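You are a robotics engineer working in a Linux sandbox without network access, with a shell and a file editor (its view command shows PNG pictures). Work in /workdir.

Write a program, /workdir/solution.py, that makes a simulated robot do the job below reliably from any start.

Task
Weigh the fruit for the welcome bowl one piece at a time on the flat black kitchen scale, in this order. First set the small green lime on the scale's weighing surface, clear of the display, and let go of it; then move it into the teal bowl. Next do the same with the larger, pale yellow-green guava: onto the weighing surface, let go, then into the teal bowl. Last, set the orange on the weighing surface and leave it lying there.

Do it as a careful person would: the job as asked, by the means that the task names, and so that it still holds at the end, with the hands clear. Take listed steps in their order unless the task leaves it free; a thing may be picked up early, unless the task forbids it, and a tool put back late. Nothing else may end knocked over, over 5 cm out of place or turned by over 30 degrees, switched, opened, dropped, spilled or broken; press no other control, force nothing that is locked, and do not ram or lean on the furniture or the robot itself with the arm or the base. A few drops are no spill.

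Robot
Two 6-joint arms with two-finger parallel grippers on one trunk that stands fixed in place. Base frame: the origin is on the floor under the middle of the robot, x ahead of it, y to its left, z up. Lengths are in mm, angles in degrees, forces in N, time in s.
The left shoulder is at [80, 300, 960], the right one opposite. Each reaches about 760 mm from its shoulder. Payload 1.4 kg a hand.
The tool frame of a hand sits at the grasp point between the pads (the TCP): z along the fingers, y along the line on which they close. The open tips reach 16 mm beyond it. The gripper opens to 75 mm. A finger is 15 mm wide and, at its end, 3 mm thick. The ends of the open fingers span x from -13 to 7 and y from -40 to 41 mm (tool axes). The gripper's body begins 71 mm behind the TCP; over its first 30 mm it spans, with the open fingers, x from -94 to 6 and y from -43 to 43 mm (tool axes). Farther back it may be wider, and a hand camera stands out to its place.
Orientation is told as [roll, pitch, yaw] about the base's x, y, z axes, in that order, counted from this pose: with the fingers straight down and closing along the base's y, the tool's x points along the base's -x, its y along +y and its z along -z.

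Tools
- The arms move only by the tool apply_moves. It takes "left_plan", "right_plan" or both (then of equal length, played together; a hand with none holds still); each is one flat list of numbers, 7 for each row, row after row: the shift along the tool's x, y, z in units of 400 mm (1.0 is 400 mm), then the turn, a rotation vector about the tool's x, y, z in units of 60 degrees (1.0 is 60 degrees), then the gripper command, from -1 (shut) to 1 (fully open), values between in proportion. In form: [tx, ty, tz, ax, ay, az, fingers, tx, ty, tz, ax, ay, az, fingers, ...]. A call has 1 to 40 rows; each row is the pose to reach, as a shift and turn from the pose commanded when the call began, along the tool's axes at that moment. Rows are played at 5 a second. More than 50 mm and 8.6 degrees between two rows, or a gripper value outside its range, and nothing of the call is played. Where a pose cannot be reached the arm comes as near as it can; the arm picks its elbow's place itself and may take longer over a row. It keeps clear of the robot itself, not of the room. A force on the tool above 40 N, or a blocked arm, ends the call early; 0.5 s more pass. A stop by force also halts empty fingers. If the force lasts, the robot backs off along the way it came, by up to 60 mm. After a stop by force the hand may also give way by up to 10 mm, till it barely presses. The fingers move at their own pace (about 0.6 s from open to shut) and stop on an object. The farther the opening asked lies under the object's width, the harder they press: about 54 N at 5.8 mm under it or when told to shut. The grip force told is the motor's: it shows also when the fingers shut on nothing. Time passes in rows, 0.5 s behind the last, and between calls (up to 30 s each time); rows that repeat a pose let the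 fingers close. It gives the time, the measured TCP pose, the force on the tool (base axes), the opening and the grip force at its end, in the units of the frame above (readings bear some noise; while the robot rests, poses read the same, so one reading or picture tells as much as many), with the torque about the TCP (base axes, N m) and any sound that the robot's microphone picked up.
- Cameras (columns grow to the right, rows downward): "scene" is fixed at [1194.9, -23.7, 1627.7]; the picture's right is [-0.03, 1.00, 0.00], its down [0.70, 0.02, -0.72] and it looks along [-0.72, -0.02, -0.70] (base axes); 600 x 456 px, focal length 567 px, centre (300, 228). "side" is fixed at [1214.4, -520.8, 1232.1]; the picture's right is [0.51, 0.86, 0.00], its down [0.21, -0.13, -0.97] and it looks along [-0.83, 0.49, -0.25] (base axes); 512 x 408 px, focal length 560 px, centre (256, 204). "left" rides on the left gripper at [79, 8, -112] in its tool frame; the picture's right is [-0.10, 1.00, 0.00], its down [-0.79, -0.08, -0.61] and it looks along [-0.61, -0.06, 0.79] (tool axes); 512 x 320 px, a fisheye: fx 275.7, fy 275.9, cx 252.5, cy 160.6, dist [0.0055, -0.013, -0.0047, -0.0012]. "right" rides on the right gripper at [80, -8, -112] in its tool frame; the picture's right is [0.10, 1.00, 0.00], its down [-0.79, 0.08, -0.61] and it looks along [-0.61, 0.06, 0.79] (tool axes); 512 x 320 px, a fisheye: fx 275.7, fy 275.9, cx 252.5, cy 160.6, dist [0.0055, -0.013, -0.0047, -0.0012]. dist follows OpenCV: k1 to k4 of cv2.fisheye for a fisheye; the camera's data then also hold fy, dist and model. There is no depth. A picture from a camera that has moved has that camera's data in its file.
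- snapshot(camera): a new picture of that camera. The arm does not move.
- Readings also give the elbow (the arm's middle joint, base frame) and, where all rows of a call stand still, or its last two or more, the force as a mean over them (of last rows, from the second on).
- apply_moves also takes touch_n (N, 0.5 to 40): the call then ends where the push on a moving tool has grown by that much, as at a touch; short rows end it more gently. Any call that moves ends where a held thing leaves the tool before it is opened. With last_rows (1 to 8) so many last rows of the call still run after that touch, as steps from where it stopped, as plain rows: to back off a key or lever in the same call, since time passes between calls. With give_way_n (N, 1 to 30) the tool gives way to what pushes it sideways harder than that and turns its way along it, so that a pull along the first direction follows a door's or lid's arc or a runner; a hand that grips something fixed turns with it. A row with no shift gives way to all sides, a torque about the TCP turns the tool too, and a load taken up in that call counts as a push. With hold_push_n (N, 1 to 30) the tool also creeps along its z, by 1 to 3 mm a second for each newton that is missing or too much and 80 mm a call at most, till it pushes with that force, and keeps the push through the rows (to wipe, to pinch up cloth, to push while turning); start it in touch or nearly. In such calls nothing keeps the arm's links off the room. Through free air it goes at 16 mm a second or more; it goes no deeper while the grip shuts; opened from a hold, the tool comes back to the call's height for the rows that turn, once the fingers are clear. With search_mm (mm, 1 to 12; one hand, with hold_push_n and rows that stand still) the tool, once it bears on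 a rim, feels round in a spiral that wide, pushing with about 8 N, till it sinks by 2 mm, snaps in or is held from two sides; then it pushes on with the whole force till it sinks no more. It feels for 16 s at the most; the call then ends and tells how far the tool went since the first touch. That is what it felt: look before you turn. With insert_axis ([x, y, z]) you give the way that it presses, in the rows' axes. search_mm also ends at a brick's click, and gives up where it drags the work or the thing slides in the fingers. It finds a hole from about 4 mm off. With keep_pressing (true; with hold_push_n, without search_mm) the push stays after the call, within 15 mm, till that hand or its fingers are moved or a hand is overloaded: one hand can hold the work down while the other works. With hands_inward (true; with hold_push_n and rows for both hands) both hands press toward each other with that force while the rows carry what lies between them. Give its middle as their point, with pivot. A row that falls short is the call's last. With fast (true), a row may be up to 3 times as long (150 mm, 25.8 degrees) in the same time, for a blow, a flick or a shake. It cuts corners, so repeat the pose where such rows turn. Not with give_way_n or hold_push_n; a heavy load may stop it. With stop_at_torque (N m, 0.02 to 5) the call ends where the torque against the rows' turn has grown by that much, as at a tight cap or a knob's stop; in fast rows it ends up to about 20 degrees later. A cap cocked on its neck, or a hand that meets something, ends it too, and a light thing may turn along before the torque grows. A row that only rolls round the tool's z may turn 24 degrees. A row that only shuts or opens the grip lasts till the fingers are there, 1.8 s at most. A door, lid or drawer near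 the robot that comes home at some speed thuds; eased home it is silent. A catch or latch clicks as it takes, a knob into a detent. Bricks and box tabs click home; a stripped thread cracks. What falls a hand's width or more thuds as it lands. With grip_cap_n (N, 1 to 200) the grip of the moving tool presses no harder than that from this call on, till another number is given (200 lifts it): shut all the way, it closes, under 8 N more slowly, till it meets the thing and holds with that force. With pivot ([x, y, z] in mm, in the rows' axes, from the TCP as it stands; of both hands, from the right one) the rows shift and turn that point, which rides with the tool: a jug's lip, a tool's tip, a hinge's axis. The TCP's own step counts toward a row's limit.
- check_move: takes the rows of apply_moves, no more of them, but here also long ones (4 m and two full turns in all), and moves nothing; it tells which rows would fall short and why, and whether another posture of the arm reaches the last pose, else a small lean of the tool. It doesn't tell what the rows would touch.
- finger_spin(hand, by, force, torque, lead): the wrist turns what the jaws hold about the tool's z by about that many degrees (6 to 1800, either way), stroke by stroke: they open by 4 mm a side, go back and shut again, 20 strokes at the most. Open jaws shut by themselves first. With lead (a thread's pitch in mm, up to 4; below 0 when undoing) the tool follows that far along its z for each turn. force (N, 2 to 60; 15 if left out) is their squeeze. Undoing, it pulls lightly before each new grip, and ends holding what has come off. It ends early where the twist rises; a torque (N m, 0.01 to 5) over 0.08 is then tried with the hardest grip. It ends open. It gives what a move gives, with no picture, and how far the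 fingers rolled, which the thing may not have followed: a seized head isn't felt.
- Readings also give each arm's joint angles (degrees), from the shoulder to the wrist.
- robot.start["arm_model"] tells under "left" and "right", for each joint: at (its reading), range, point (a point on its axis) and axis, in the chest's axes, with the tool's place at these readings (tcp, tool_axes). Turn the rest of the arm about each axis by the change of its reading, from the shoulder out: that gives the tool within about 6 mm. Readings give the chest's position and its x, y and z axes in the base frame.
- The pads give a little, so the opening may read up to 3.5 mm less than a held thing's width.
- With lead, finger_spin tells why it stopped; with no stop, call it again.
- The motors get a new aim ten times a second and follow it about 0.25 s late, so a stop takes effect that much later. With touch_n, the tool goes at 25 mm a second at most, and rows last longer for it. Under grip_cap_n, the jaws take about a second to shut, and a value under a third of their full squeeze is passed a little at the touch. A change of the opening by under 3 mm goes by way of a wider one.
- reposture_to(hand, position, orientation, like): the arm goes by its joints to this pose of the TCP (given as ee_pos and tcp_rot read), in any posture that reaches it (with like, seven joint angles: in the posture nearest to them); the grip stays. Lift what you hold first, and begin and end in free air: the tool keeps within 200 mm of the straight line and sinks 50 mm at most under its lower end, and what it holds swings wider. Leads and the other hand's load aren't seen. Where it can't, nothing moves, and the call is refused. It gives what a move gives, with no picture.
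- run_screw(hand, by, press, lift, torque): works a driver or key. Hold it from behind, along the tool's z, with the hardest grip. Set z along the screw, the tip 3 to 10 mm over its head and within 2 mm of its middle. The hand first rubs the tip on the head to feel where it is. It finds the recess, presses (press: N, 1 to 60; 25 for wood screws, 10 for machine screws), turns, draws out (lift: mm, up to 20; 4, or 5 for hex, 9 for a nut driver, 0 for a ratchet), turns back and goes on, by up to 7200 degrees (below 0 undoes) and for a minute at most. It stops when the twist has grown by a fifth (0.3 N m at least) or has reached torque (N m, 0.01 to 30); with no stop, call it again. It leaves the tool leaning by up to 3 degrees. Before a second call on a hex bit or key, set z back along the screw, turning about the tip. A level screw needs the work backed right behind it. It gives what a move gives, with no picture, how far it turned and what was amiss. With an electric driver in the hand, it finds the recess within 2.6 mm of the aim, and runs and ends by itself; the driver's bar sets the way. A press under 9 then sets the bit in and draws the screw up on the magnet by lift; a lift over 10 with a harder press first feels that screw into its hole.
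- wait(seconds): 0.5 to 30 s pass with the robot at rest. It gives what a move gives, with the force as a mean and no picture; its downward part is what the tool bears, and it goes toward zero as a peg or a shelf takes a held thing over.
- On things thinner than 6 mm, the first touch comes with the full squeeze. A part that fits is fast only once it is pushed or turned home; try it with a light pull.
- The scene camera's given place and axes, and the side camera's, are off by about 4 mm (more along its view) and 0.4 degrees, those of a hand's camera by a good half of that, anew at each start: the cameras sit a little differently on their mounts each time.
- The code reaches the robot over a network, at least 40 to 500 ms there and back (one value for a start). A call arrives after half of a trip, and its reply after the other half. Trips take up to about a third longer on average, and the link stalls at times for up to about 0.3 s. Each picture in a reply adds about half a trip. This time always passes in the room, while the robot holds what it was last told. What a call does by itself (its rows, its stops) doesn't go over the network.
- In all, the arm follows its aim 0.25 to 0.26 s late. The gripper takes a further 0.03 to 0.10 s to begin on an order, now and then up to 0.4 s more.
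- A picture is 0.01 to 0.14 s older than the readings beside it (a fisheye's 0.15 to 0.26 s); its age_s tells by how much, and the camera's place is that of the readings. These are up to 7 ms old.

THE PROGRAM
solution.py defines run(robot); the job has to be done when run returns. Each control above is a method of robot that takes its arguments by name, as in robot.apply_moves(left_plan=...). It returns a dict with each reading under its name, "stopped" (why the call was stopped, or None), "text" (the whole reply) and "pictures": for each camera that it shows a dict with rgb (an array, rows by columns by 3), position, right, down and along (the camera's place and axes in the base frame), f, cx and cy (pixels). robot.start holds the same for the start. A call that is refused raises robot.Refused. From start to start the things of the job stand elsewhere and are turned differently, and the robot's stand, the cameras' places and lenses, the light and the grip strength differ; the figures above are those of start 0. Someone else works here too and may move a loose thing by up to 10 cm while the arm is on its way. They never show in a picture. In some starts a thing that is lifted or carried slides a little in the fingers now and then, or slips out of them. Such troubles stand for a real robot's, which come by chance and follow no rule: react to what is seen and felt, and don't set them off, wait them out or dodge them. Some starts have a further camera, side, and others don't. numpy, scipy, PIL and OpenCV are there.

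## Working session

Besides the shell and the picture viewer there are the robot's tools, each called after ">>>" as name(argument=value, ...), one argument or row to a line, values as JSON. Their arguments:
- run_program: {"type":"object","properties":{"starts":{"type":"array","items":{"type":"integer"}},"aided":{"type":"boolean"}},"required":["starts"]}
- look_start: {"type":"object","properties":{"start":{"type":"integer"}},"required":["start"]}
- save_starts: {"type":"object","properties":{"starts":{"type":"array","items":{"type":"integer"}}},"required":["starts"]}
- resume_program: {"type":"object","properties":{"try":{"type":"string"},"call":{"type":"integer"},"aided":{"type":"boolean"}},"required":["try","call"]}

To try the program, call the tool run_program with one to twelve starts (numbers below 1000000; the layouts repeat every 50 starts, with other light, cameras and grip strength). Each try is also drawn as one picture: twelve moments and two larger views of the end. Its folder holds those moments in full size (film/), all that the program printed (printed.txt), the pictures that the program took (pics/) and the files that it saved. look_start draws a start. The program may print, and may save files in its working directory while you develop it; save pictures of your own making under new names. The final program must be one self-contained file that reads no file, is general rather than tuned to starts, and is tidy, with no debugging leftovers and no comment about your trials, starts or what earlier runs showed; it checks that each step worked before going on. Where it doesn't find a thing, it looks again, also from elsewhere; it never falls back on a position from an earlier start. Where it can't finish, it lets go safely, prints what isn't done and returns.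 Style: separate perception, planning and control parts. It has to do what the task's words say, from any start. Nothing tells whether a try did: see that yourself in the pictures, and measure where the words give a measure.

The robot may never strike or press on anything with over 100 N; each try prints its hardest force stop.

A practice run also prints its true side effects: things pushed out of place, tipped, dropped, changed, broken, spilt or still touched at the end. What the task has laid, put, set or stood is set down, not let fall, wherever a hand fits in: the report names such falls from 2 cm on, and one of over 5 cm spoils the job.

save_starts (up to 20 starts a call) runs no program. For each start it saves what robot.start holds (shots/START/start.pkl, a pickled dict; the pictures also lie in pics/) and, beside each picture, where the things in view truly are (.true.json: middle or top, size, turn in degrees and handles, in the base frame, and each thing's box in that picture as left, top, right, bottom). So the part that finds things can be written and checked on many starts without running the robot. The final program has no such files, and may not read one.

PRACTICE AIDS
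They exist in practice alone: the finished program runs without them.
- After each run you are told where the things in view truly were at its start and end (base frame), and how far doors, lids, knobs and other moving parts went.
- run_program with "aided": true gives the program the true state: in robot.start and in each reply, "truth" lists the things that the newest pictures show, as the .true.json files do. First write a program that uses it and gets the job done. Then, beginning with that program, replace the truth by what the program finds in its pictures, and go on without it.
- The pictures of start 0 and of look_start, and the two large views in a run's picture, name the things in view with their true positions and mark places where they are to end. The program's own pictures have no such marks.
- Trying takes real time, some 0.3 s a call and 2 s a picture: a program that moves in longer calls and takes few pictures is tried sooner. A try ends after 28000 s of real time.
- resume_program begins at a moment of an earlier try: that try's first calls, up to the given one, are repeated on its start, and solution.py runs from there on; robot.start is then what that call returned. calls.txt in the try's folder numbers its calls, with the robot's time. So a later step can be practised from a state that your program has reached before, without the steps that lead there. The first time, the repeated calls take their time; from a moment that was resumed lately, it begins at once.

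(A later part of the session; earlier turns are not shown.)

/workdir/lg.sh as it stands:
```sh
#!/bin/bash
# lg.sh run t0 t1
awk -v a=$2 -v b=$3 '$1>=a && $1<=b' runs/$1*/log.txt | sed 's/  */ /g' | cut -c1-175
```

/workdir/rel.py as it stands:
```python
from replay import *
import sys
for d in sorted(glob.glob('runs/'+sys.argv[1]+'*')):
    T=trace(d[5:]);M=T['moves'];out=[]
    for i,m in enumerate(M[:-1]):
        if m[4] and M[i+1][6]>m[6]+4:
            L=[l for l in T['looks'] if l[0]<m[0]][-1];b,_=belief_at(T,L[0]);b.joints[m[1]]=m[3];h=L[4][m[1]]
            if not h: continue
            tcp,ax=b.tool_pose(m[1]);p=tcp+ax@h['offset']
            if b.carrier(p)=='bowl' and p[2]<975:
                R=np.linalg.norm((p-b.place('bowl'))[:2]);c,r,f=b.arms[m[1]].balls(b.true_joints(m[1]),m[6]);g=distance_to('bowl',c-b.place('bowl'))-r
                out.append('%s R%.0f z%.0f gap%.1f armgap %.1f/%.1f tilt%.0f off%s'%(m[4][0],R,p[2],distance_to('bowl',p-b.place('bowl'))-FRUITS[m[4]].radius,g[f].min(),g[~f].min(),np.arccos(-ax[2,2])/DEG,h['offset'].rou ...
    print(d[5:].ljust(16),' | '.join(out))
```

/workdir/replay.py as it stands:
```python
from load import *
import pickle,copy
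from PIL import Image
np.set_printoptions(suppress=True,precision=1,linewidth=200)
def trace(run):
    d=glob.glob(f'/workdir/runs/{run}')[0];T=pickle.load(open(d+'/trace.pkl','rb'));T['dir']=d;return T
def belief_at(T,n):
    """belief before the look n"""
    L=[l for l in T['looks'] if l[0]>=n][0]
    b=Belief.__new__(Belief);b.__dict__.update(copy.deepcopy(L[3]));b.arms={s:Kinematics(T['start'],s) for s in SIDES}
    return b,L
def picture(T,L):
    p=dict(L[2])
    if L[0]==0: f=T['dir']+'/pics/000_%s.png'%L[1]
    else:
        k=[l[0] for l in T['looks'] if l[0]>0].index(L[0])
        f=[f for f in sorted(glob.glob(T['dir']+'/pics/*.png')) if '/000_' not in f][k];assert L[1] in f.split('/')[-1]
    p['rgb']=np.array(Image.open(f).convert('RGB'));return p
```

>>> run_program(
  starts=[71339,128802,240116,333025,417738,505510,612231,777704,845612,950021,99,130],
  aided=true,
)

```text
start 71339: the program ran to its end; ended at 225 s after 119 calls; force stops 0; side effects: none; picture: runs/025_start71339/film.png
truly, at the start (base frame, mm): lime middle [538.0, 238.0, 893.0], turned -146.0 degrees; kitchen scale pan top [477.0, -38.0, 893.0], turned 180.0 degrees; welcome fruit bowl middle [743.0, -67.0, 906.0], turned -107.0 degrees; guava middle [622.0, -334.0, 904.0], turned 46.0 degrees; orange middle [491.0, -330.0, 909.0], turned -160.0 degrees; kitchen scale tare button middle [422.0, 66.0, 894.0], slid to -0.0 (shut 0.0, open 2.0); kitchen scale middle [477.0, -20.0, 884.0], turned 180.0 degrees; body lotion bottle middle [620.0, 180.0, 930.0], turned 75.0 degrees; gift basket middle [677.0, 400.0, 897.0], turned 94.0 degrees; rose wine bottle middle [648.0, -522.0, 1036.0], turned 122.0 degrees; coffee bag middle [597.0, 610.0, 937.0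], turned 75.0 degrees
truly, at the end (base frame, mm): lime middle [775.0, -48.0, 900.0], turned 35.0 degrees; kitchen scale pan top [477.0, -38.0, 893.0], turned -180.0 degrees; welcome fruit bowl middle [743.0, -67.0, 906.0], turned -107.0 degrees; guava middle [748.0, -94.0, 908.0], turned 75.0 degrees; orange middle [481.0, -40.0, 927.0], turned -120.0 degrees; kitchen scale tare button middle [422.0, 66.0, 894.0], slid to -0.0 (shut 0.0, open 2.0); body lotion bottle middle [620.0, 180.0, 930.0], turned 75.0 degrees; kitchen scale middle [477.0, -20.0, 884.0], turned -180.0 degrees; gift basket middle [677.0, 400.0, 897.0], turned 94.0 degrees; rose wine bottle middle [648.0, -522.0, 1036.0], turned 122.0 degrees; coffee bag middle [597.0, 610.0, 937.0], turned 75.0 degrees
truly, parts that move: kitchen scale tare button slides from 0 (shut) to 2 (open) mm: -0 at the start, -0 to -0 on the way, -0 at the end; bowl drawer slides from 0 (shut) to 425 (open) mm: 0 at the start, 0 to 0 on the way, 0 at the end; gadget top drawer slides from 0 (shut) to 425 (open) mm: 0 at the start, 0 to 0 on the way, 0 at the end; bottle drawer slides from 0 (shut) to 425 (open) mm: 0 at the start, 0 to 0 on the way, 0 at the end
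Done: the lime and the guava are weighed and in the bowl, and the orange lies on the scale.
robot time 223 s, real 703 s, cpu 50 s, calls 119

start 128802: the program ran to its end; ended at 236 s after 122 calls; force stops 0; side effects: none; picture: runs/025_start128802/film.png
truly, at the start (base frame, mm): lime middle [498.0, 269.0, 893.0], turned 59.0 degrees; kitchen scale pan top [500.0, -8.0, 893.0], turned 180.0 degrees; welcome fruit bowl middle [701.0, 20.0, 906.0], turned -89.0 degrees; guava middle [740.0, -206.0, 904.0], turned -18.0 degrees; orange middle [620.0, -213.0, 909.0], turned -153.0 degrees; kitchen scale tare button middle [445.0, 96.0, 894.0], slid to -0.0 (shut 0.0, open 2.0); body lotion bottle middle [620.0, 180.0, 930.0], turned 75.0 degrees; kitchen scale middle [500.0, 10.0, 884.0], turned 180.0 degrees; gift basket middle [700.0, 430.0, 897.0], turned 94.0 degrees; rose wine bottle middle [648.0, -522.0, 1036.0], turned 122.0 degrees
truly, at the end (base frame, mm): lime middle [730.0, -6.0, 903.0], turned 50.0 degrees; kitchen scale pan top [500.0, -8.0, 893.0], turned -180.0 degrees; welcome fruit bowl middle [701.0, 20.0, 906.0], turned -90.0 degrees; guava middle [684.0, 11.0, 908.0], turned 34.0 degrees; orange middle [503.0, -7.0, 927.0], turned -130.0 degrees; kitchen scale tare button middle [445.0, 96.0, 894.0], slid to -0.0 (shut 0.0, open 2.0); body lotion bottle middle [620.0, 180.0, 930.0], turned 75.0 degrees; kitchen scale middle [500.0, 10.0, 884.0], turned -180.0 degrees; rose wine bottle middle [648.0, -522.0, 1036.0], turned 122.0 degrees; gift basket middle [700.0, 430.0, 897.0], turned 94.0 degrees
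truly, parts that move: kitchen scale tare button slides from 0 (shut) to 2 (open) mm: -0 at the start, -0 to -0 on the way, -0 at the end; bowl drawer slides from 0 (shut) to 425 (open) mm: 0 at the start, 0 to 0 on the way, 0 at the end; gadget top drawer slides from 0 (shut) to 425 (open) mm: 0 at the start, 0 to 0 on the way, 0 at the end
Done: the lime and the guava are weighed and in the bowl, and the orange lies on the scale.
robot time 235 s, real 712 s, cpu 50 s, calls 122

start 240116: the program ran to its end; ended at 252 s after 127 calls; force stops 0; side effects: none; picture: runs/025_start240116/film.png
truly, at the start (base frame, mm): lime middle [592.0, 298.0, 893.0], turned -35.0 degrees; kitchen scale pan top [500.0, 57.0, 893.0], turned -180.0 degrees; welcome fruit bowl middle [700.0, 75.0, 906.0], turned -10.0 degrees; guava middle [685.0, -156.0, 904.0], turned -16.0 degrees; orange middle [538.0, -155.0, 909.0], turned 91.0 degrees; kitchen scale tare button middle [445.0, 161.0, 894.0], slid to -0.0 (shut 0.0, open 2.0); kitchen scale middle [500.0, 75.0, 884.0], turned -180.0 degrees; body lotion bottle middle [620.0, 230.0, 930.0], turned 75.0 degrees; rose wine bottle middle [648.0, -472.0, 1036.0], turned 122.0 degrees; gift basket middle [700.0, 495.0, 897.0], turned 94.0 degrees
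truly, at the end (base frame, mm): lime middle [713.0, 68.0, 899.0], turned 6.0 degrees; kitchen scale pan top [500.0, 57.0, 893.0], turned -180.0 degrees; welcome fruit bowl middle [700.0, 75.0, 906.0], turned -10.0 degrees; guava middle [666.0, 86.0, 911.0], turned 3.0 degrees; orange middle [501.0, 59.0, 927.0], turned 114.0 degrees; kitchen scale tare button middle [445.0, 161.0, 894.0], slid to -0.0 (shut 0.0, open 2.0); kitchen scale middle [500.0, 75.0, 884.0], turned -180.0 degrees; body lotion bottle middle [620.0, 230.0, 930.0], turned 75.0 degrees; rose wine bottle middle [648.0, -472.0, 1036.0], turned 122.0 degrees
truly, parts that move: kitchen scale tare button slides from 0 (shut) to 2 (open) mm: -0 at the start, -0 to -0 on the way, -0 at the end; bowl drawer slides from 0 (shut) to 425 (open) mm: 0 at the start, 0 to 0 on the way, 0 at the end; gadget top drawer slides from 0 (shut) to 425 (open) mm: 0 at the start, 0 to 0 on the way, 0 at the end; bottle drawer slides from 0 (shut) to 425 (open) mm: 0 at the start, 0 to 0 on the way, 0 at the end
Done: the lime and the guava are weighed and in the bowl, and the orange lies on the scale.
robot time 250 s, real 744 s, cpu 50 s, calls 127

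start 333025: the program ran to its end; ended at 266 s after 138 calls; force stops 0; side effects: none; picture: runs/025_start333025/film.png
truly, at the start (base frame, mm): lime middle [616.0, 259.0, 893.0], turned 122.0 degrees; kitchen scale pan top [544.0, -38.0, 893.0], turned 180.0 degrees; welcome fruit bowl middle [744.0, -20.0, 906.0], turned -10.0 degrees; guava middle [719.0, -263.0, 904.0], turned -96.0 degrees; orange middle [587.0, -254.0, 909.0], turned -111.0 degrees; kitchen scale tare button middle [489.0, 66.0, 894.0], slid to -0.0 (shut 0.0, open 2.0); body lotion bottle middle [620.0, 180.0, 930.0], turned 75.0 degrees; kitchen scale middle [544.0, -20.0, 884.0], turned 180.0 degrees; rose wine bottle middle [648.0, -522.0, 1036.0], turned 122.0 degrees
truly, at the end (base frame, mm): lime middle [720.0, 12.0, 900.0], turned -165.0 degrees; kitchen scale pan top [544.0, -38.0, 893.0], turned -180.0 degrees; welcome fruit bowl middle [744.0, -20.0, 906.0], turned -10.0 degrees; guava middle [739.0, -40.0, 908.0], turned -93.0 degrees; orange middle [546.0, -37.0, 927.0], turned -91.0 degrees; kitchen scale tare button middle [489.0, 66.0, 894.0], slid to -0.0 (shut 0.0, open 2.0); body lotion bottle middle [620.0, 180.0, 930.0], turned 75.0 degrees; kitchen scale middle [544.0, -20.0, 884.0], turned -180.0 degrees; rose wine bottle middle [648.0, -522.0, 1036.0], turned 122.0 degrees
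truly, parts that move: kitchen scale tare button slides from 0 (shut) to 2 (open) mm: -0 at the start, -0 to -0 on the way, -0 at the end; bowl drawer slides from 0 (shut) to 425 (open) mm: 0 at the start, 0 to 0 on the way, 0 at the end; gadget top drawer slides from 0 (shut) to 425 (open) mm: 0 at the start, 0 to 0 on the way, 0 at the end
setback at 135 s: stopped in row 9 (right hand): the held thing left the tool; the commanded pose is now the
Done: the lime and the guava are weighed and in the bowl, and the orange lies on the scale.
robot time 264 s, real 773 s, cpu 50 s, calls 138

start 417738: the program ran to its end; ended at 220 s after 121 calls; force stops 0; side effects: none; picture: runs/025_start417738/film.png
truly, at the start (base frame, mm): lime middle [516.0, 310.0, 893.0], turned 83.0 degrees; kitchen scale pan top [500.0, 2.0, 893.0], turned 180.0 degrees; welcome fruit bowl middle [712.0, 27.0, 906.0], turned -177.0 degrees; guava middle [614.0, -182.0, 904.0], turned 21.0 degrees; orange middle [495.0, -149.0, 909.0], turned -96.0 degrees; kitchen scale tare button middle [445.0, 106.0, 894.0], slid to -0.0 (shut 0.0, open 2.0); body lotion bottle middle [620.0, 180.0, 930.0], turned 75.0 degrees; kitchen scale middle [500.0, 20.0, 884.0], turned 180.0 degrees; gift basket middle [700.0, 440.0, 897.0], turned 94.0 degrees; rose wine bottle middle [648.0, -522.0, 1036.0], turned 122.0 degrees
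truly, at the end (base frame, mm): lime middle [730.0, 64.0, 900.0], turned 147.0 degrees; kitchen scale pan top [500.0, 2.0, 893.0], turned -180.0 degrees; welcome fruit bowl middle [712.0, 27.0, 906.0], turned -177.0 degrees; guava middle [712.0, 19.0, 909.0], turned 71.0 degrees; orange middle [502.0, 8.0, 927.0], turned -83.0 degrees; kitchen scale tare button middle [445.0, 106.0, 894.0], slid to -0.0 (shut 0.0, open 2.0); body lotion bottle middle [620.0, 180.0, 930.0], turned 75.0 degrees; kitchen scale middle [500.0, 20.0, 884.0], turned -180.0 degrees; rose wine bottle middle [648.0, -522.0, 1036.0], turned 122.0 degrees; gift basket middle [700.0, 440.0, 897.0], turned 94.0 degrees
truly, parts that move: kitchen scale tare button slides from 0 (shut) to 2 (open) mm: -0 at the start, -0 to -0 on the way, -0 at the end; bowl drawer slides from 0 (shut) to 425 (open) mm: 0 at the start, 0 to 0 on the way, 0 at the end; gadget top drawer slides from 0 (shut) to 425 (open) mm: 0 at the start, 0 to 0 on the way, 0 at the end
Done: the lime and the guava are weighed and in the bowl, and the orange lies on the scale.
robot time 220 s, real 693 s, cpu 46 s, calls 121

start 505510: the program ran to its end; ended at 308 s after 169 calls; force stops 0; side effects: none; picture: runs/025_start505510/film.png
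truly, at the start (base frame, mm): lime middle [548.0, 272.0, 893.0], turned 127.0 degrees; kitchen scale pan top [500.0, 34.0, 893.0], turned 180.0 degrees; welcome fruit bowl middle [700.0, 52.0, 906.0], turned -10.0 degrees; guava middle [773.0, -115.0, 904.0], turned 73.0 degrees; orange middle [555.0, -170.0, 909.0], turned -154.0 degrees; kitchen scale tare button middle [445.0, 138.0, 894.0], slid to -0.0 (shut 0.0, open 2.0); kitchen scale middle [500.0, 52.0, 884.0], turned 180.0 degrees; body lotion bottle middle [620.0, 230.0, 930.0], turned 75.0 degrees; rose wine bottle middle [648.0, -472.0, 1036.0], turned 122.0 degrees; gift basket middle [700.0, 472.0, 897.0], turned 94.0 degrees
truly, at the end (base frame, mm): lime middle [734.0, 70.0, 899.0], turned 140.0 degrees; kitchen scale pan top [500.0, 34.0, 893.0], turned -180.0 degrees; welcome fruit bowl middle [700.0, 52.0, 906.0], turned -10.0 degrees; guava middle [689.0, 46.0, 908.0], turned -8.0 degrees; orange middle [505.0, 38.0, 927.0], turned -136.0 degrees; kitchen scale tare button middle [445.0, 138.0, 894.0], slid to -0.0 (shut 0.0, open 2.0); body lotion bottle middle [620.0, 230.0, 930.0], turned 75.0 degrees; kitchen scale middle [500.0, 52.0, 884.0], turned -180.0 degrees; rose wine bottle middle [648.0, -472.0, 1036.0], turned 122.0 degrees; gift basket middle [700.0, 472.0, 897.0], turned 94.0 degrees
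truly, parts that move: kitchen scale tare button slides from 0 (shut) to 2 (open) mm: -0 at the start, -0 to -0 on the way, -0 at the end; bowl drawer slides from 0 (shut) to 425 (open) mm: 0 at the start, 0 to 0 on the way, 0 at the end; gadget top drawer slides from 0 (shut) to 425 (open) mm: 0 at the start, 0 to 0 on the way, 0 at the end; bottle drawer slides from 0 (shut) to 425 (open) mm: 0 at the start, 0 to 0 on the way, 0 at the end
aside at 96 s
roll at 138 s
roll at 160 s
Done: the lime and the guava are weighed and in the bowl, and the orange lies on the scale.
robot time 307 s, real 944 s, cpu 60 s, calls 169

start 612231: the program ran to its end; ended at 328 s after 175 calls; force stops 0; side effects: none; picture: runs/025_start612231/film.png
truly, at the start (base frame, mm): lime middle [456.0, 164.0, 893.0], turned 65.0 degrees; kitchen scale pan top [500.0, -18.0, 893.0], turned 180.0 degrees; welcome fruit bowl middle [742.0, -12.0, 906.0], turned -176.0 degrees; guava middle [790.0, -175.0, 904.0], turned 3.0 degrees; orange middle [480.0, -280.0, 909.0], turned 25.0 degrees; kitchen scale tare button middle [445.0, 86.0, 894.0], slid to -0.0 (shut 0.0, open 2.0); body lotion bottle middle [620.0, 230.0, 930.0], turned 75.0 degrees; kitchen scale middle [500.0, 0.0, 884.0], turned 180.0 degrees; rose wine bottle middle [648.0, -472.0, 1036.0], turned 122.0 degrees; gift basket middle [700.0, 420.0, 897.0], turned 94.0 degrees
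truly, at the end (base frame, mm): lime middle [718.0, -46.0, 900.0], turned 69.0 degrees; kitchen scale pan top [500.0, -18.0, 893.0], turned -180.0 degrees; welcome fruit bowl middle [742.0, -12.0, 906.0], turned -176.0 degrees; guava middle [717.0, 18.0, 908.0], turned -29.0 degrees; orange middle [505.0, -14.0, 927.0], turned 56.0 degrees; kitchen scale tare button middle [445.0, 86.0, 894.0], slid to -0.0 (shut 0.0, open 2.0); body lotion bottle middle [620.0, 230.0, 930.0], turned 75.0 degrees; kitchen scale middle [500.0, 0.0, 884.0], turned -180.0 degrees; rose wine bottle middle [648.0, -472.0, 1036.0], turned 122.0 degrees; gift basket middle [700.0, 420.0, 897.0], turned 94.0 degrees
truly, parts that move: kitchen scale tare button slides from 0 (shut) to 2 (open) mm: -0 at the start, -0 to -0 on the way, -0 at the end; gadget top drawer slides from 0 (shut) to 425 (open) mm: 0 at the start, 0 to 0 on the way, 0 at the end; bottle drawer slides from 0 (shut) to 425 (open) mm: 0 at the start, 0 to 0 on the way, 0 at the end
aside at 111 s
roll at 150 s
roll at 174 s
Done: the lime and the guava are weighed and in the bowl, and the orange lies on the scale.
robot time 327 s, real 992 s, cpu 69 s, calls 175

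start 777704: the program ran to its end; ended at 290 s after 134 calls; force stops 0; side effects: none; picture: runs/025_start777704/film.png
truly, at the start (base frame, mm): lime middle [514.0, 265.0, 893.0], turned -146.0 degrees; kitchen scale pan top [520.0, 12.0, 893.0], turned 180.0 degrees; welcome fruit bowl middle [742.0, 52.0, 906.0], turned 88.0 degrees; guava middle [767.0, -204.0, 904.0], turned 41.0 degrees; orange middle [449.0, -187.0, 909.0], turned -7.0 degrees; kitchen scale tare button middle [465.0, 116.0, 894.0], slid to -0.0 (shut 0.0, open 2.0); body lotion bottle middle [620.0, 230.0, 930.0], turned 75.0 degrees; kitchen scale middle [520.0, 30.0, 884.0], turned 180.0 degrees; rose wine bottle middle [648.0, -472.0, 1036.0], turned 122.0 degrees; gift basket middle [720.0, 450.0, 897.0], turned 94.0 degrees
truly, at the end (base frame, mm): lime middle [758.0, 14.0, 900.0], turned -128.0 degrees; kitchen scale pan top [520.0, 12.0, 893.0], turned -180.0 degrees; welcome fruit bowl middle [742.0, 52.0, 906.0], turned 88.0 degrees; guava middle [741.0, 63.0, 909.0], turned 59.0 degrees; orange middle [522.0, 14.0, 927.0], turned 14.0 degrees; kitchen scale tare button middle [465.0, 116.0, 894.0], slid to -0.0 (shut 0.0, open 2.0); body lotion bottle middle [620.0, 230.0, 930.0], turned 75.0 degrees; kitchen scale middle [520.0, 30.0, 884.0], turned -180.0 degrees; rose wine bottle middle [648.0, -472.0, 1036.0], turned 122.0 degrees; gift basket middle [720.0, 450.0, 897.0], turned 94.0 degrees
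truly, parts that move: kitchen scale tare button slides from 0 (shut) to 2 (open) mm: -0 at the start, -0 to -0 on the way, -0 at the end; bowl drawer slides from 0 (shut) to 425 (open) mm: 0 at the start, 0 to 0 on the way, 0 at the end; gadget top drawer slides from 0 (shut) to 425 (open) mm: 0 at the start, 0 to 0 on the way, 0 at the end
roll at 110 s
Done: the lime and the guava are weighed and in the bowl, and the orange lies on the scale.
robot time 289 s, real 798 s, cpu 52 s, calls 134

start 845612: the program ran to its end; ended at 248 s after 124 calls; force stops 0; side effects: none; picture: runs/025_start845612/film.png
truly, at the start (base frame, mm): lime middle [541.0, 283.0, 893.0], turned 31.0 degrees; kitchen scale pan top [539.0, 12.0, 893.0], turned 180.0 degrees; welcome fruit bowl middle [739.0, 30.0, 906.0], turned -10.0 degrees; guava middle [746.0, -272.0, 904.0], turned 46.0 degrees; orange middle [590.0, -152.0, 909.0], turned -28.0 degrees; kitchen scale tare button middle [484.0, 116.0, 894.0], slid to -0.0 (shut 0.0, open 2.0); body lotion bottle middle [620.0, 230.0, 930.0], turned 75.0 degrees; kitchen scale middle [539.0, 30.0, 884.0], turned 180.0 degrees; rose wine bottle middle [648.0, -472.0, 1036.0], turned 122.0 degrees
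truly, at the end (base frame, mm): lime middle [775.0, 54.0, 902.0], turned 97.0 degrees; kitchen scale pan top [539.0, 12.0, 893.0], turned -180.0 degrees; welcome fruit bowl middle [739.0, 30.0, 906.0], turned -10.0 degrees; guava middle [752.0, 9.0, 910.0], turned 52.0 degrees; orange middle [540.0, 14.0, 927.0], turned -10.0 degrees; kitchen scale tare button middle [484.0, 116.0, 894.0], slid to -0.0 (shut 0.0, open 2.0); body lotion bottle middle [620.0, 230.0, 930.0], turned 75.0 degrees; kitchen scale middle [539.0, 30.0, 884.0], turned -180.0 degrees; rose wine bottle middle [648.0, -472.0, 1036.0], turned 122.0 degrees
truly, parts that move: kitchen scale tare button slides from 0 (shut) to 2 (open) mm: -0 at the start, -0 to -0 on the way, -0 at the end; bowl drawer slides from 0 (shut) to 425 (open) mm: 0 at the start, 0 to 0 on the way, 0 at the end; gadget top drawer slides from 0 (shut) to 425 (open) mm: 0 at the start, 0 to 0 on the way, 0 at the end
Done: the lime and the guava are weighed and in the bowl, and the orange lies on the scale.
robot time 247 s, real 741 s, cpu 42 s, calls 124

start 950021: the program ran to its end; ended at 225 s after 120 calls; force stops 0; side effects: none; picture: runs/025_start950021/film.png
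truly, at the start (base frame, mm): lime middle [578.0, 221.0, 893.0], turned 56.0 degrees; kitchen scale pan top [500.0, -42.0, 893.0], turned 180.0 degrees; welcome fruit bowl middle [742.0, -105.0, 906.0], turned -164.0 degrees; guava middle [728.0, -295.0, 904.0], turned -128.0 degrees; orange middle [573.0, -353.0, 909.0], turned 54.0 degrees; kitchen scale tare button middle [445.0, 62.0, 894.0], slid to -0.0 (shut 0.0, open 2.0); kitchen scale middle [500.0, -24.0, 884.0], turned 180.0 degrees; body lotion bottle middle [620.0, 130.0, 930.0], turned 75.0 degrees; gift basket middle [700.0, 396.0, 897.0], turned 94.0 degrees; coffee bag middle [620.0, 606.0, 937.0], turned 75.0 degrees; bowl drawer middle [665.0, 412.0, 640.0], slid to 0.0 (shut 0.0, open 425.0); rose wine bottle middle [648.0, -572.0, 1036.0], turned 122.0 degrees
truly, at the end (base frame, mm): lime middle [777.0, -96.0, 900.0], turned 93.0 degrees; kitchen scale pan top [500.0, -42.0, 893.0], turned -180.0 degrees; welcome fruit bowl middle [742.0, -105.0, 906.0], turned -163.0 degrees; guava middle [731.0, -111.0, 910.0], turned -96.0 degrees; orange middle [503.0, -41.0, 927.0], turned 87.0 degrees; kitchen scale tare button middle [445.0, 62.0, 894.0], slid to -0.0 (shut 0.0, open 2.0); kitchen scale middle [500.0, -24.0, 884.0], turned -180.0 degrees; body lotion bottle middle [620.0, 130.0, 930.0], turned 75.0 degrees; gift basket middle [700.0, 396.0, 897.0], turned 94.0 degrees; rose wine bottle middle [648.0, -572.0, 1036.0], turned 122.0 degrees; coffee bag middle [620.0, 606.0, 937.0], turned 75.0 degrees
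truly, parts that move: kitchen scale tare button slides from 0 (shut) to 2 (open) mm: -0 at the start, -0 to -0 on the way, -0 at the end; bowl drawer slides from 0 (shut) to 425 (open) mm: 0 at the start, 0 to 0 on the way, 0 at the end; gadget top drawer slides from 0 (shut) to 425 (open) mm: 0 at the start, 0 to 0 on the way, 0 at the end; bottle drawer slides from 0 (shut) to 425 (open) mm: 0 at the start, 0 to 0 on the way, 0 at the end
Done: the lime and the guava are weighed and in the bowl, and the orange lies on the scale.
robot time 224 s, real 730 s, cpu 47 s, calls 120

start 99: the program ran to its end; ended at 235 s after 122 calls; force stops 0; side effects: none; picture: runs/025_start99/film.png
truly, at the start (base frame, mm): lime middle [424.0, 294.0, 893.0], turned -158.0 degrees; kitchen scale pan top [500.0, -4.0, 893.0], turned 180.0 degrees; welcome fruit bowl middle [730.0, -32.0, 906.0], turned 173.0 degrees; guava middle [554.0, -257.0, 904.0], turned -87.0 degrees; orange middle [517.0, -151.0, 909.0], turned -170.0 degrees; coffee bag middle [620.0, 644.0, 937.0], turned 75.0 degrees; gift basket middle [700.0, 434.0, 897.0], turned 94.0 degrees; kitchen scale middle [500.0, 14.0, 884.0], turned 180.0 degrees; bowl drawer middle [665.0, 462.0, 640.0], slid to 0.0 (shut 0.0, open 425.0); rose wine bottle middle [648.0, -522.0, 1036.0], turned 122.0 degrees; kitchen scale tare button middle [445.0, 100.0, 894.0], slid to -0.0 (shut 0.0, open 2.0); body lotion bottle middle [620.0, 180.0, 930.0], turned 75.0 degrees
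truly, at the end (base frame, mm): lime middle [728.0, 8.0, 900.0], turned -176.0 degrees; kitchen scale pan top [500.0, -4.0, 893.0], turned -180.0 degrees; welcome fruit bowl middle [730.0, -32.0, 906.0], turned 173.0 degrees; guava middle [731.0, -42.0, 909.0], turned -126.0 degrees; orange middle [502.0, -2.0, 927.0], turned -157.0 degrees; kitchen scale tare button middle [445.0, 100.0, 894.0], slid to -0.0 (shut 0.0, open 2.0); body lotion bottle middle [620.0, 180.0, 930.0], turned 75.0 degrees; kitchen scale middle [500.0, 14.0, 884.0], turned -180.0 degrees; rose wine bottle middle [648.0, -522.0, 1036.0], turned 122.0 degrees; gift basket middle [700.0, 434.0, 897.0], turned 94.0 degrees
truly, parts that move: bowl drawer slides from 0 (shut) to 425 (open) mm: 0 at the start, 0 to 0 on the way, 0 at the end; kitchen scale tare button slides from 0 (shut) to 2 (open) mm: -0 at the start, -0 to -0 on the way, -0 at the end; gadget top drawer slides from 0 (shut) to 425 (open) mm: 0 at the start, 0 to 0 on the way, 0 at the end; bottle drawer slides from 0 (shut) to 425 (open) mm: 0 at the start, 0 to 0 on the way, 0 at the end
Done: the lime and the guava are weighed and in the bowl, and the orange lies on the scale.
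robot time 234 s, real 732 s, cpu 49 s, calls 122

start 130: the program ran to its end; ended at 228 s after 122 calls; force stops 0; side effects: none; picture: runs/025_start130/film.png
truly, at the start (base frame, mm): lime middle [533.0, 321.0, 893.0], turned 54.0 degrees; kitchen scale pan top [469.0, 12.0, 893.0], turned 180.0 degrees; welcome fruit bowl middle [669.0, 30.0, 906.0], turned -10.0 degrees; guava middle [704.0, -140.0, 904.0], turned -102.0 degrees; orange middle [486.0, -191.0, 909.0], turned -37.0 degrees; kitchen scale tare button middle [414.0, 116.0, 894.0], slid to -0.0 (shut 0.0, open 2.0); kitchen scale middle [469.0, 30.0, 884.0], turned 180.0 degrees; body lotion bottle middle [620.0, 230.0, 930.0], turned 75.0 degrees; gift basket middle [669.0, 450.0, 897.0], turned 94.0 degrees; rose wine bottle middle [648.0, -472.0, 1036.0], turned 122.0 degrees
truly, at the end (base frame, mm): lime middle [688.0, 29.0, 899.0], turned 35.0 degrees; kitchen scale pan top [469.0, 12.0, 893.0], turned -180.0 degrees; welcome fruit bowl middle [669.0, 30.0, 906.0], turned -10.0 degrees; guava middle [640.0, 30.0, 911.0], turned -84.0 degrees; orange middle [473.0, 14.0, 927.0], turned -14.0 degrees; kitchen scale tare button middle [414.0, 116.0, 894.0], slid to -0.0 (shut 0.0, open 2.0); body lotion bottle middle [620.0, 230.0, 930.0], turned 75.0 degrees; kitchen scale middle [469.0, 30.0, 884.0], turned -180.0 degrees; rose wine bottle middle [648.0, -472.0, 1036.0], turned 122.0 degrees; gift basket middle [669.0, 450.0, 897.0], turned 94.0 degrees
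truly, parts that move: kitchen scale tare button slides from 0 (shut) to 2 (open) mm: -0 at the start, -0 to -0 on the way, -0 at the end; bowl drawer slides from 0 (shut) to 425 (open) mm: 0 at the start, 0 to 0 on the way, 0 at the end; gadget top drawer slides from 0 (shut) to 425 (open) mm: 0 at the start, 0 to 0 on the way, 0 at the end
Done: the lime and the guava are weighed and in the bowl, and the orange lies on the scale.
robot time 228 s, real 710 s, cpu 48 s, calls 122
```

```bash
cd /workdir; python3 scan.py 025; python3 rel.py 025; ./lg.sh 025_start333025 118 165
```

```text
025_start128802 True sc5 bo5 gu12 or5 bo4 li5 | #56 bottle [42,-80,0] #58 te bar [69,-64,-8] #77 bottle [-42,80,0] #92 lime [34,-18,1] #96 bottle [42,-80,0] #96 te bar [-69,64,8] #121 bottle [-42,80,0] B#73 guava [-15,-1] B#93 guava [-16,-8] B#93 lime [28,-15] | 
025_start130 True sc2 bo3 gu5 or3 bo3 li3 | #55 bottle [42,-80,0] #80 bottle [-42,80,0] #95 lime [25,-8,0] #99 bottle [42,-80,0] #121 bottle [-42,80,0] B#96 guava [-29,0] B#96 lime [23,-8] | 
025_start240116 True sc5 bo5 gu4 or4 bo4 li21 | #62 bottle [42,-80,0] #83 bottle [-42,80,0] #98 lime [15,-8,0] #103 bottle [42,-80,0] #126 bottle [-42,80,0] B#79 lime [16,1] B#83 lime [-22,-4] B#100 guava [-35,10] B#114 lime [16,-9] | 
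025_start333025 True sc5 bo5 li7 gu5 or5 bo5 | #57 bottle [42,-80,0] #59 te bar [20,-14,8] #69 guava [-59,66,0] #69 te bar [-89,78,0] #74 te bar [21,-24,-8] #108 lime [7,9,0] #112 te bar [-21,24,8] #116 te bar [21,-24,-8] #137 bottle [-42,80,0] B#55 lime [-30,22] B#72 guava [-58,65] B#110 guava [-4,-17] | 
025_start417738 True sc5 bo7 gu10 or6 bo6 li8 | #56 bottle [42,-80,0] #58 te bar [22,-22,8] #78 bottle [-42,80,0] #93 lime [16,2,0] B#53 lime [3,35] B#94 lime [14,4] | 
025_start505510 True sc2 bo2 gu3 or2 bo3 li3 | #58 bottle [42,-80,0] #69 te bar [22,-22,8] #80 bottle [-42,80,0] #88 guava [-14,-7,0] #88 bottle [42,-80,0] #99 guava [-20,-9,-2] #126 bottle [-42,80,0] #141 lime [36,2,0] #145 bottle [42,-80,0] #149 te bar [-22,22,-8] #168 bottle [-42,80,0] B#54 lime [-2,17] B#88 guava [-18,-7] B#99 guava [-18,-6] B#142 lime [34,2] | 
025_start612231 True sc6 bo4 gu9 or6 bo6 li3 | #64 bottle [42,-80,0] #86 te bar [111,-100,8] #93 guava [-15,-3,0] #93 te bar [-20,14,-8] #97 te bar [20,-14,8] #104 guava [-21,-5,-2] #104 te bar [-20,14,-8] #132 bottle [-42,80,0] #153 bottle [42,-80,0] #156 te bar [-91,86,0] #174 bottle [-42,80,0] B#59 lime [-27,-33] B#93 guava [-19,-6] B#104 guava [-19,-4] B#150 guava [-25,29] | 
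025_start71339 True sc4 bo5 or20 bo3 li5 gu6 | #56 bottle [42,-80,0] #84 bottle [-42,80,0] #91 lime [17,6,0] #95 bottle [42,-80,0] #98 te bar [-43,46,0] #118 bottle [-42,80,0] B#13 orange [-1,-65] B#14 orange [2,43] B#16 orange [-3,15] B#54 lime [15,12] B#92 guava [5,-25] B#92 lime [16,6] | 
025_start777704 True sc6 bo6 li6 gu7 or5 bo5 | #57 bottle [42,-80,0] #65 guava [-15,-4,0] #92 bottle [-42,80,0] #108 lime [7,-9,0] #115 bottle [42,-80,0] #133 bottle [-42,80,0] B#54 lime [7,-27] B#65 guava [-20,-2] | 
025_start845612 True sc4 bo4 li9 gu7 or4 bo4 | #59 bottle [42,-80,0] #61 te bar [29,-24,-8] #81 bottle [-42,80,0] #101 bottle [42,-80,0] #101 te bar [-140,124,0] #104 te bar [22,-22,8] #123 bottle [-42,80,0] B#56 lime [37,15] B#98 guava [11,-24] | 
025_start950021 True sc5 bo6 gu16 or5 bo5 li6 | #56 bottle [42,-80,0] #59 te bar [69,-64,-8] #98 te bar [-69,64,8] #119 bottle [-42,80,0] B#54 lime [34,8] B#96 guava [-14,-8] B#108 guava [-3,15] B#116 guava [12,-17] B#120 guava [-12,17] | 
025_start99 True sc5 bo5 gu5 or5 bo5 li6 | #57 bottle [42,-80,0] #60 te bar [22,-22,8] #94 lime [11,4,0] #98 bottle [-42,80,0] B#55 lime [-13,36] | #26 lime 41.5>40.5
025_start128802  l R67 z929 gap4.5 armgap 6.6/27.3 tilt46 off[2. 4.] | g R64 z935 gap3.1 armgap 5.7/25.4 tilt49 off[-3.  0.]
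025_start130     l R19 z902 gap-0.6 armgap 6.0/13.2 tilt47 off[-3.  3.] | g R50 z922 gap6.4 armgap 6.3/15.0 tilt42 off[-3.  0.]
025_start240116  l R22 z904 gap1.4 armgap 6.0/11.2 tilt47 off[-3.  2.] | g R51 z919 gap3.3 armgap 3.2/12.0 tilt42 off[-3.  1.]
025_start333025  l R70 z940 gap6.9 armgap 8.6/26.1 tilt56 off[1. 3.] | g R64 z939 gap4.5 armgap 10.5/27.0 tilt60 off[3. 2.]
025_start417738  l R72 z938 gap4.3 armgap 5.4/35.1 tilt46 off[-4.  4.] | g R66 z937 gap1.9 armgap 7.3/26.2 tilt51 off[-2. -1.]
025_start505510  l R26 z904 gap0.4 armgap 6.5/9.8 tilt50 off[-0.  4.] | g R63 z937 gap4.7 armgap 9.2/28.3 tilt45 off[-3. -1.]
025_start612231  l R73 z939 gap3.7 armgap 8.6/26.1 tilt56 off[2. 3.] | g R64 z941 gap5.3 armgap 10.5/26.1 tilt60 off[1. 1.]
025_start71339   l R68 z939 gap8.4 armgap 11.1/28.6 tilt51 off[0. 4.] | g R63 z940 gap5.8 armgap 10.2/27.3 tilt54 off[-1. -1.]
025_start777704  l R69 z941 gap8.1 armgap 12.0/28.0 tilt55 off[2. 3.] | g R64 z941 gap5.3 armgap 11.5/26.0 tilt58 off[ 2. -2.]
025_start845612  l R74 z945 gap5.2 armgap 8.4/38.9 tilt52 off[-4.  4.] | g R65 z941 gap4.4 armgap 9.5/27.0 tilt57 off[-1. -0.]
025_start950021  l R70 z936 gap5.3 armgap 7.9/27.3 tilt47 off[-2.  4.] | g R12 z913 gap3.9 armgap 16.0/11.2 tilt58 off[-3.  1.]
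025_start99      l R68 z935 gap6.9 armgap 8.9/26.7 tilt51 off[3. 6.] | g R64 z941 gap5.3 armgap 11.1/19.4 tilt54 off[-0. -2.]
 121.0 #58 moved 58 miss [1.7 2. 0.2] lag [-0.1 -1.1 1.2 0.2 -0.1 -0.1] w74.9 
 121.0 #58 reached, miss [-1.7 1.2 1.6] F [-8.9, 0.1, -1.2] w 74.9
 121.0 #59 look right scale[4,-2] bowl[2,-2] bottle[3,-2] lime[2,-2,-1] guava*[3,-2,0] orange*[3,-2,1]
 123.4 #60 moved 6 miss [-0.7 0.7 -1.1] lag [-0.2 -0.8 0.4 0. -0.2 -0.3] w74.9 
 123.4 #60 reached, miss [1. 1. 0.3] F [-7.7, -0.5, -1.2] w 74.9
 123.4 #61 look right scale[4,-2] bowl[3,-2] bottle[3,-2] lime[3,-2,-1] guava*[3,-2,0] orange*[3,-2,1]
 126.5 #62 moved 45 miss [ 3. -0.8 0.4] lag [-0.3 -1.1 0.9 0.1 -0.2 -0.3] w74.9 
 126.5 #62 reached, miss [-1.7 -1.9 1.8] F [-8.2, -0.6, -0.3] w 74.9
 130.3 #64 shut 54.8 3.5
 132.1 #65 moved 32 miss [ 8.3 0.1 22.5] lag [-0.1 1.1 2. -0.3 0.3 -0. ] w54.8 
 132.1 == put scale [-3. -0. 0.3]
 132.1 stance right at [547.8 -38.8 921.7] tilt43 yaw-0 roll-5 bend67 off[-3. -0. 0.3] way[-0.1 -0.1 1. ] c-1
 134.9 #66 text: stopped in row 9 (right hand): the held thing left the tool; the commanded pose is now the measured one
 134.9 SETBACK stopped in row 9 (right hand): the held thing left the tool; the commanded pose is now the measured one
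 134.9 == recover
 137.3 #67 open 58.9
 139.6 #68 moved 58 miss [-1.3 2. 4.6] lag [-0.2 1.1 0.9 -1.3 0.3 -0.1] w58.9 
 139.6 find guava scale bowl
 139.6 #69 look scene scale*[4,-2] bowl*[3,-2] bottle*[3,-2] lime*[3,-2,-1] guava*[3,-2,0] orange*[3,-2,1]
 139.6 == pick guava scale
 139.6 stance right at [ 663.3 -199. 903.7] tilt38 yaw1 roll-13 bend29 off[-3. 0. 1.5] way[-0.6 -0.1 0.8] c4
 143.9 #71 moved 48 miss [ 1.9 0.4 -0.6] lag [-0.1 0.8 -0.5 0.3 -0.1 -0.3] w58.9 
 143.9 #72 look right scale[4,-2] bowl*[3,-2] bottle[3,-2] lime*[4,-2,0] guava*[3,-2,0] orange[3,-2,1]
 143.9 STANCE right at [ 663.5 -198.7 903.8] tilt38 yaw1 roll-13 bend29 off[-3. 0. 1.6] way[-0.6 -0.1 0.8] c4
 147.5 #73 moved 59 miss [-0.4 -0.4 4.6] lag [-0.2 -0.5 0.1 1. -0.3 -0.3] w74.8 
 147.5 #73 reached, miss [-2.3 -0.9 -3.9] F [-7.8, -2.1, -1.1] w 74.8
 147.5 #74 look right scale[4,-2] bowl*[3,-2] bottle*[3,-2] lime[4,-2,0] guava*[4,-2,0] orange[3,-2,1]
 150.5 #75 moved 40 miss [ 2.8 -0.8 2.5] lag [-0.1 -1.6 2.3 -0.5 -0.1 0.2] w74.8 
 150.5 #75 reached, miss [-3.2 -2.1 -0.3] F [-6.7, -1.5, -0.4] w 74.8
 154.8 #77 shut 52.5 8.9
 156.7 #78 moved 32 miss [5. 0.9 8.5] lag [-0.1 1.6 0.3 0.7 0.1 0. ] w52.5 
 156.7 == put scale [-2.4 -0. -1.6]
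 156.7 stance right at [547.2 -39.9 921.7] tilt36 yaw1 roll-3 bend53 off[-2.4 -0. -1.6] way[-0.1 -0.1 1. ] c-1
 160.7 #79 moved 197 miss [-0.8 -1. 3.6] lag [-0.2 1.1 0.3 1. 0.1 -0.2] w52.5 
 160.7 #80 look scene scale*[4,-2] bowl*[3,-2] bottle*[3,-2] lime*[4,-2,0] orange*[3,-2,1]
 160.7 #81 look right scale*[4,-2] bowl*[3,-2] bottle[3,-2] lime[4,-2,0] orange[3,-2,1]
 160.7 STANCE right at [547.2 -40. 921.7] tilt36 yaw1 roll-3 bend53 off[-2.4 -0. -1.6] way[-0.1 -0.1 1. ] c-1
 164.2 #82 moved 34 miss [ 0.3 -1.1 -5.8] lag [-0. -0.4 0. 1.2 -0.1 -0.2] w52.5 
```

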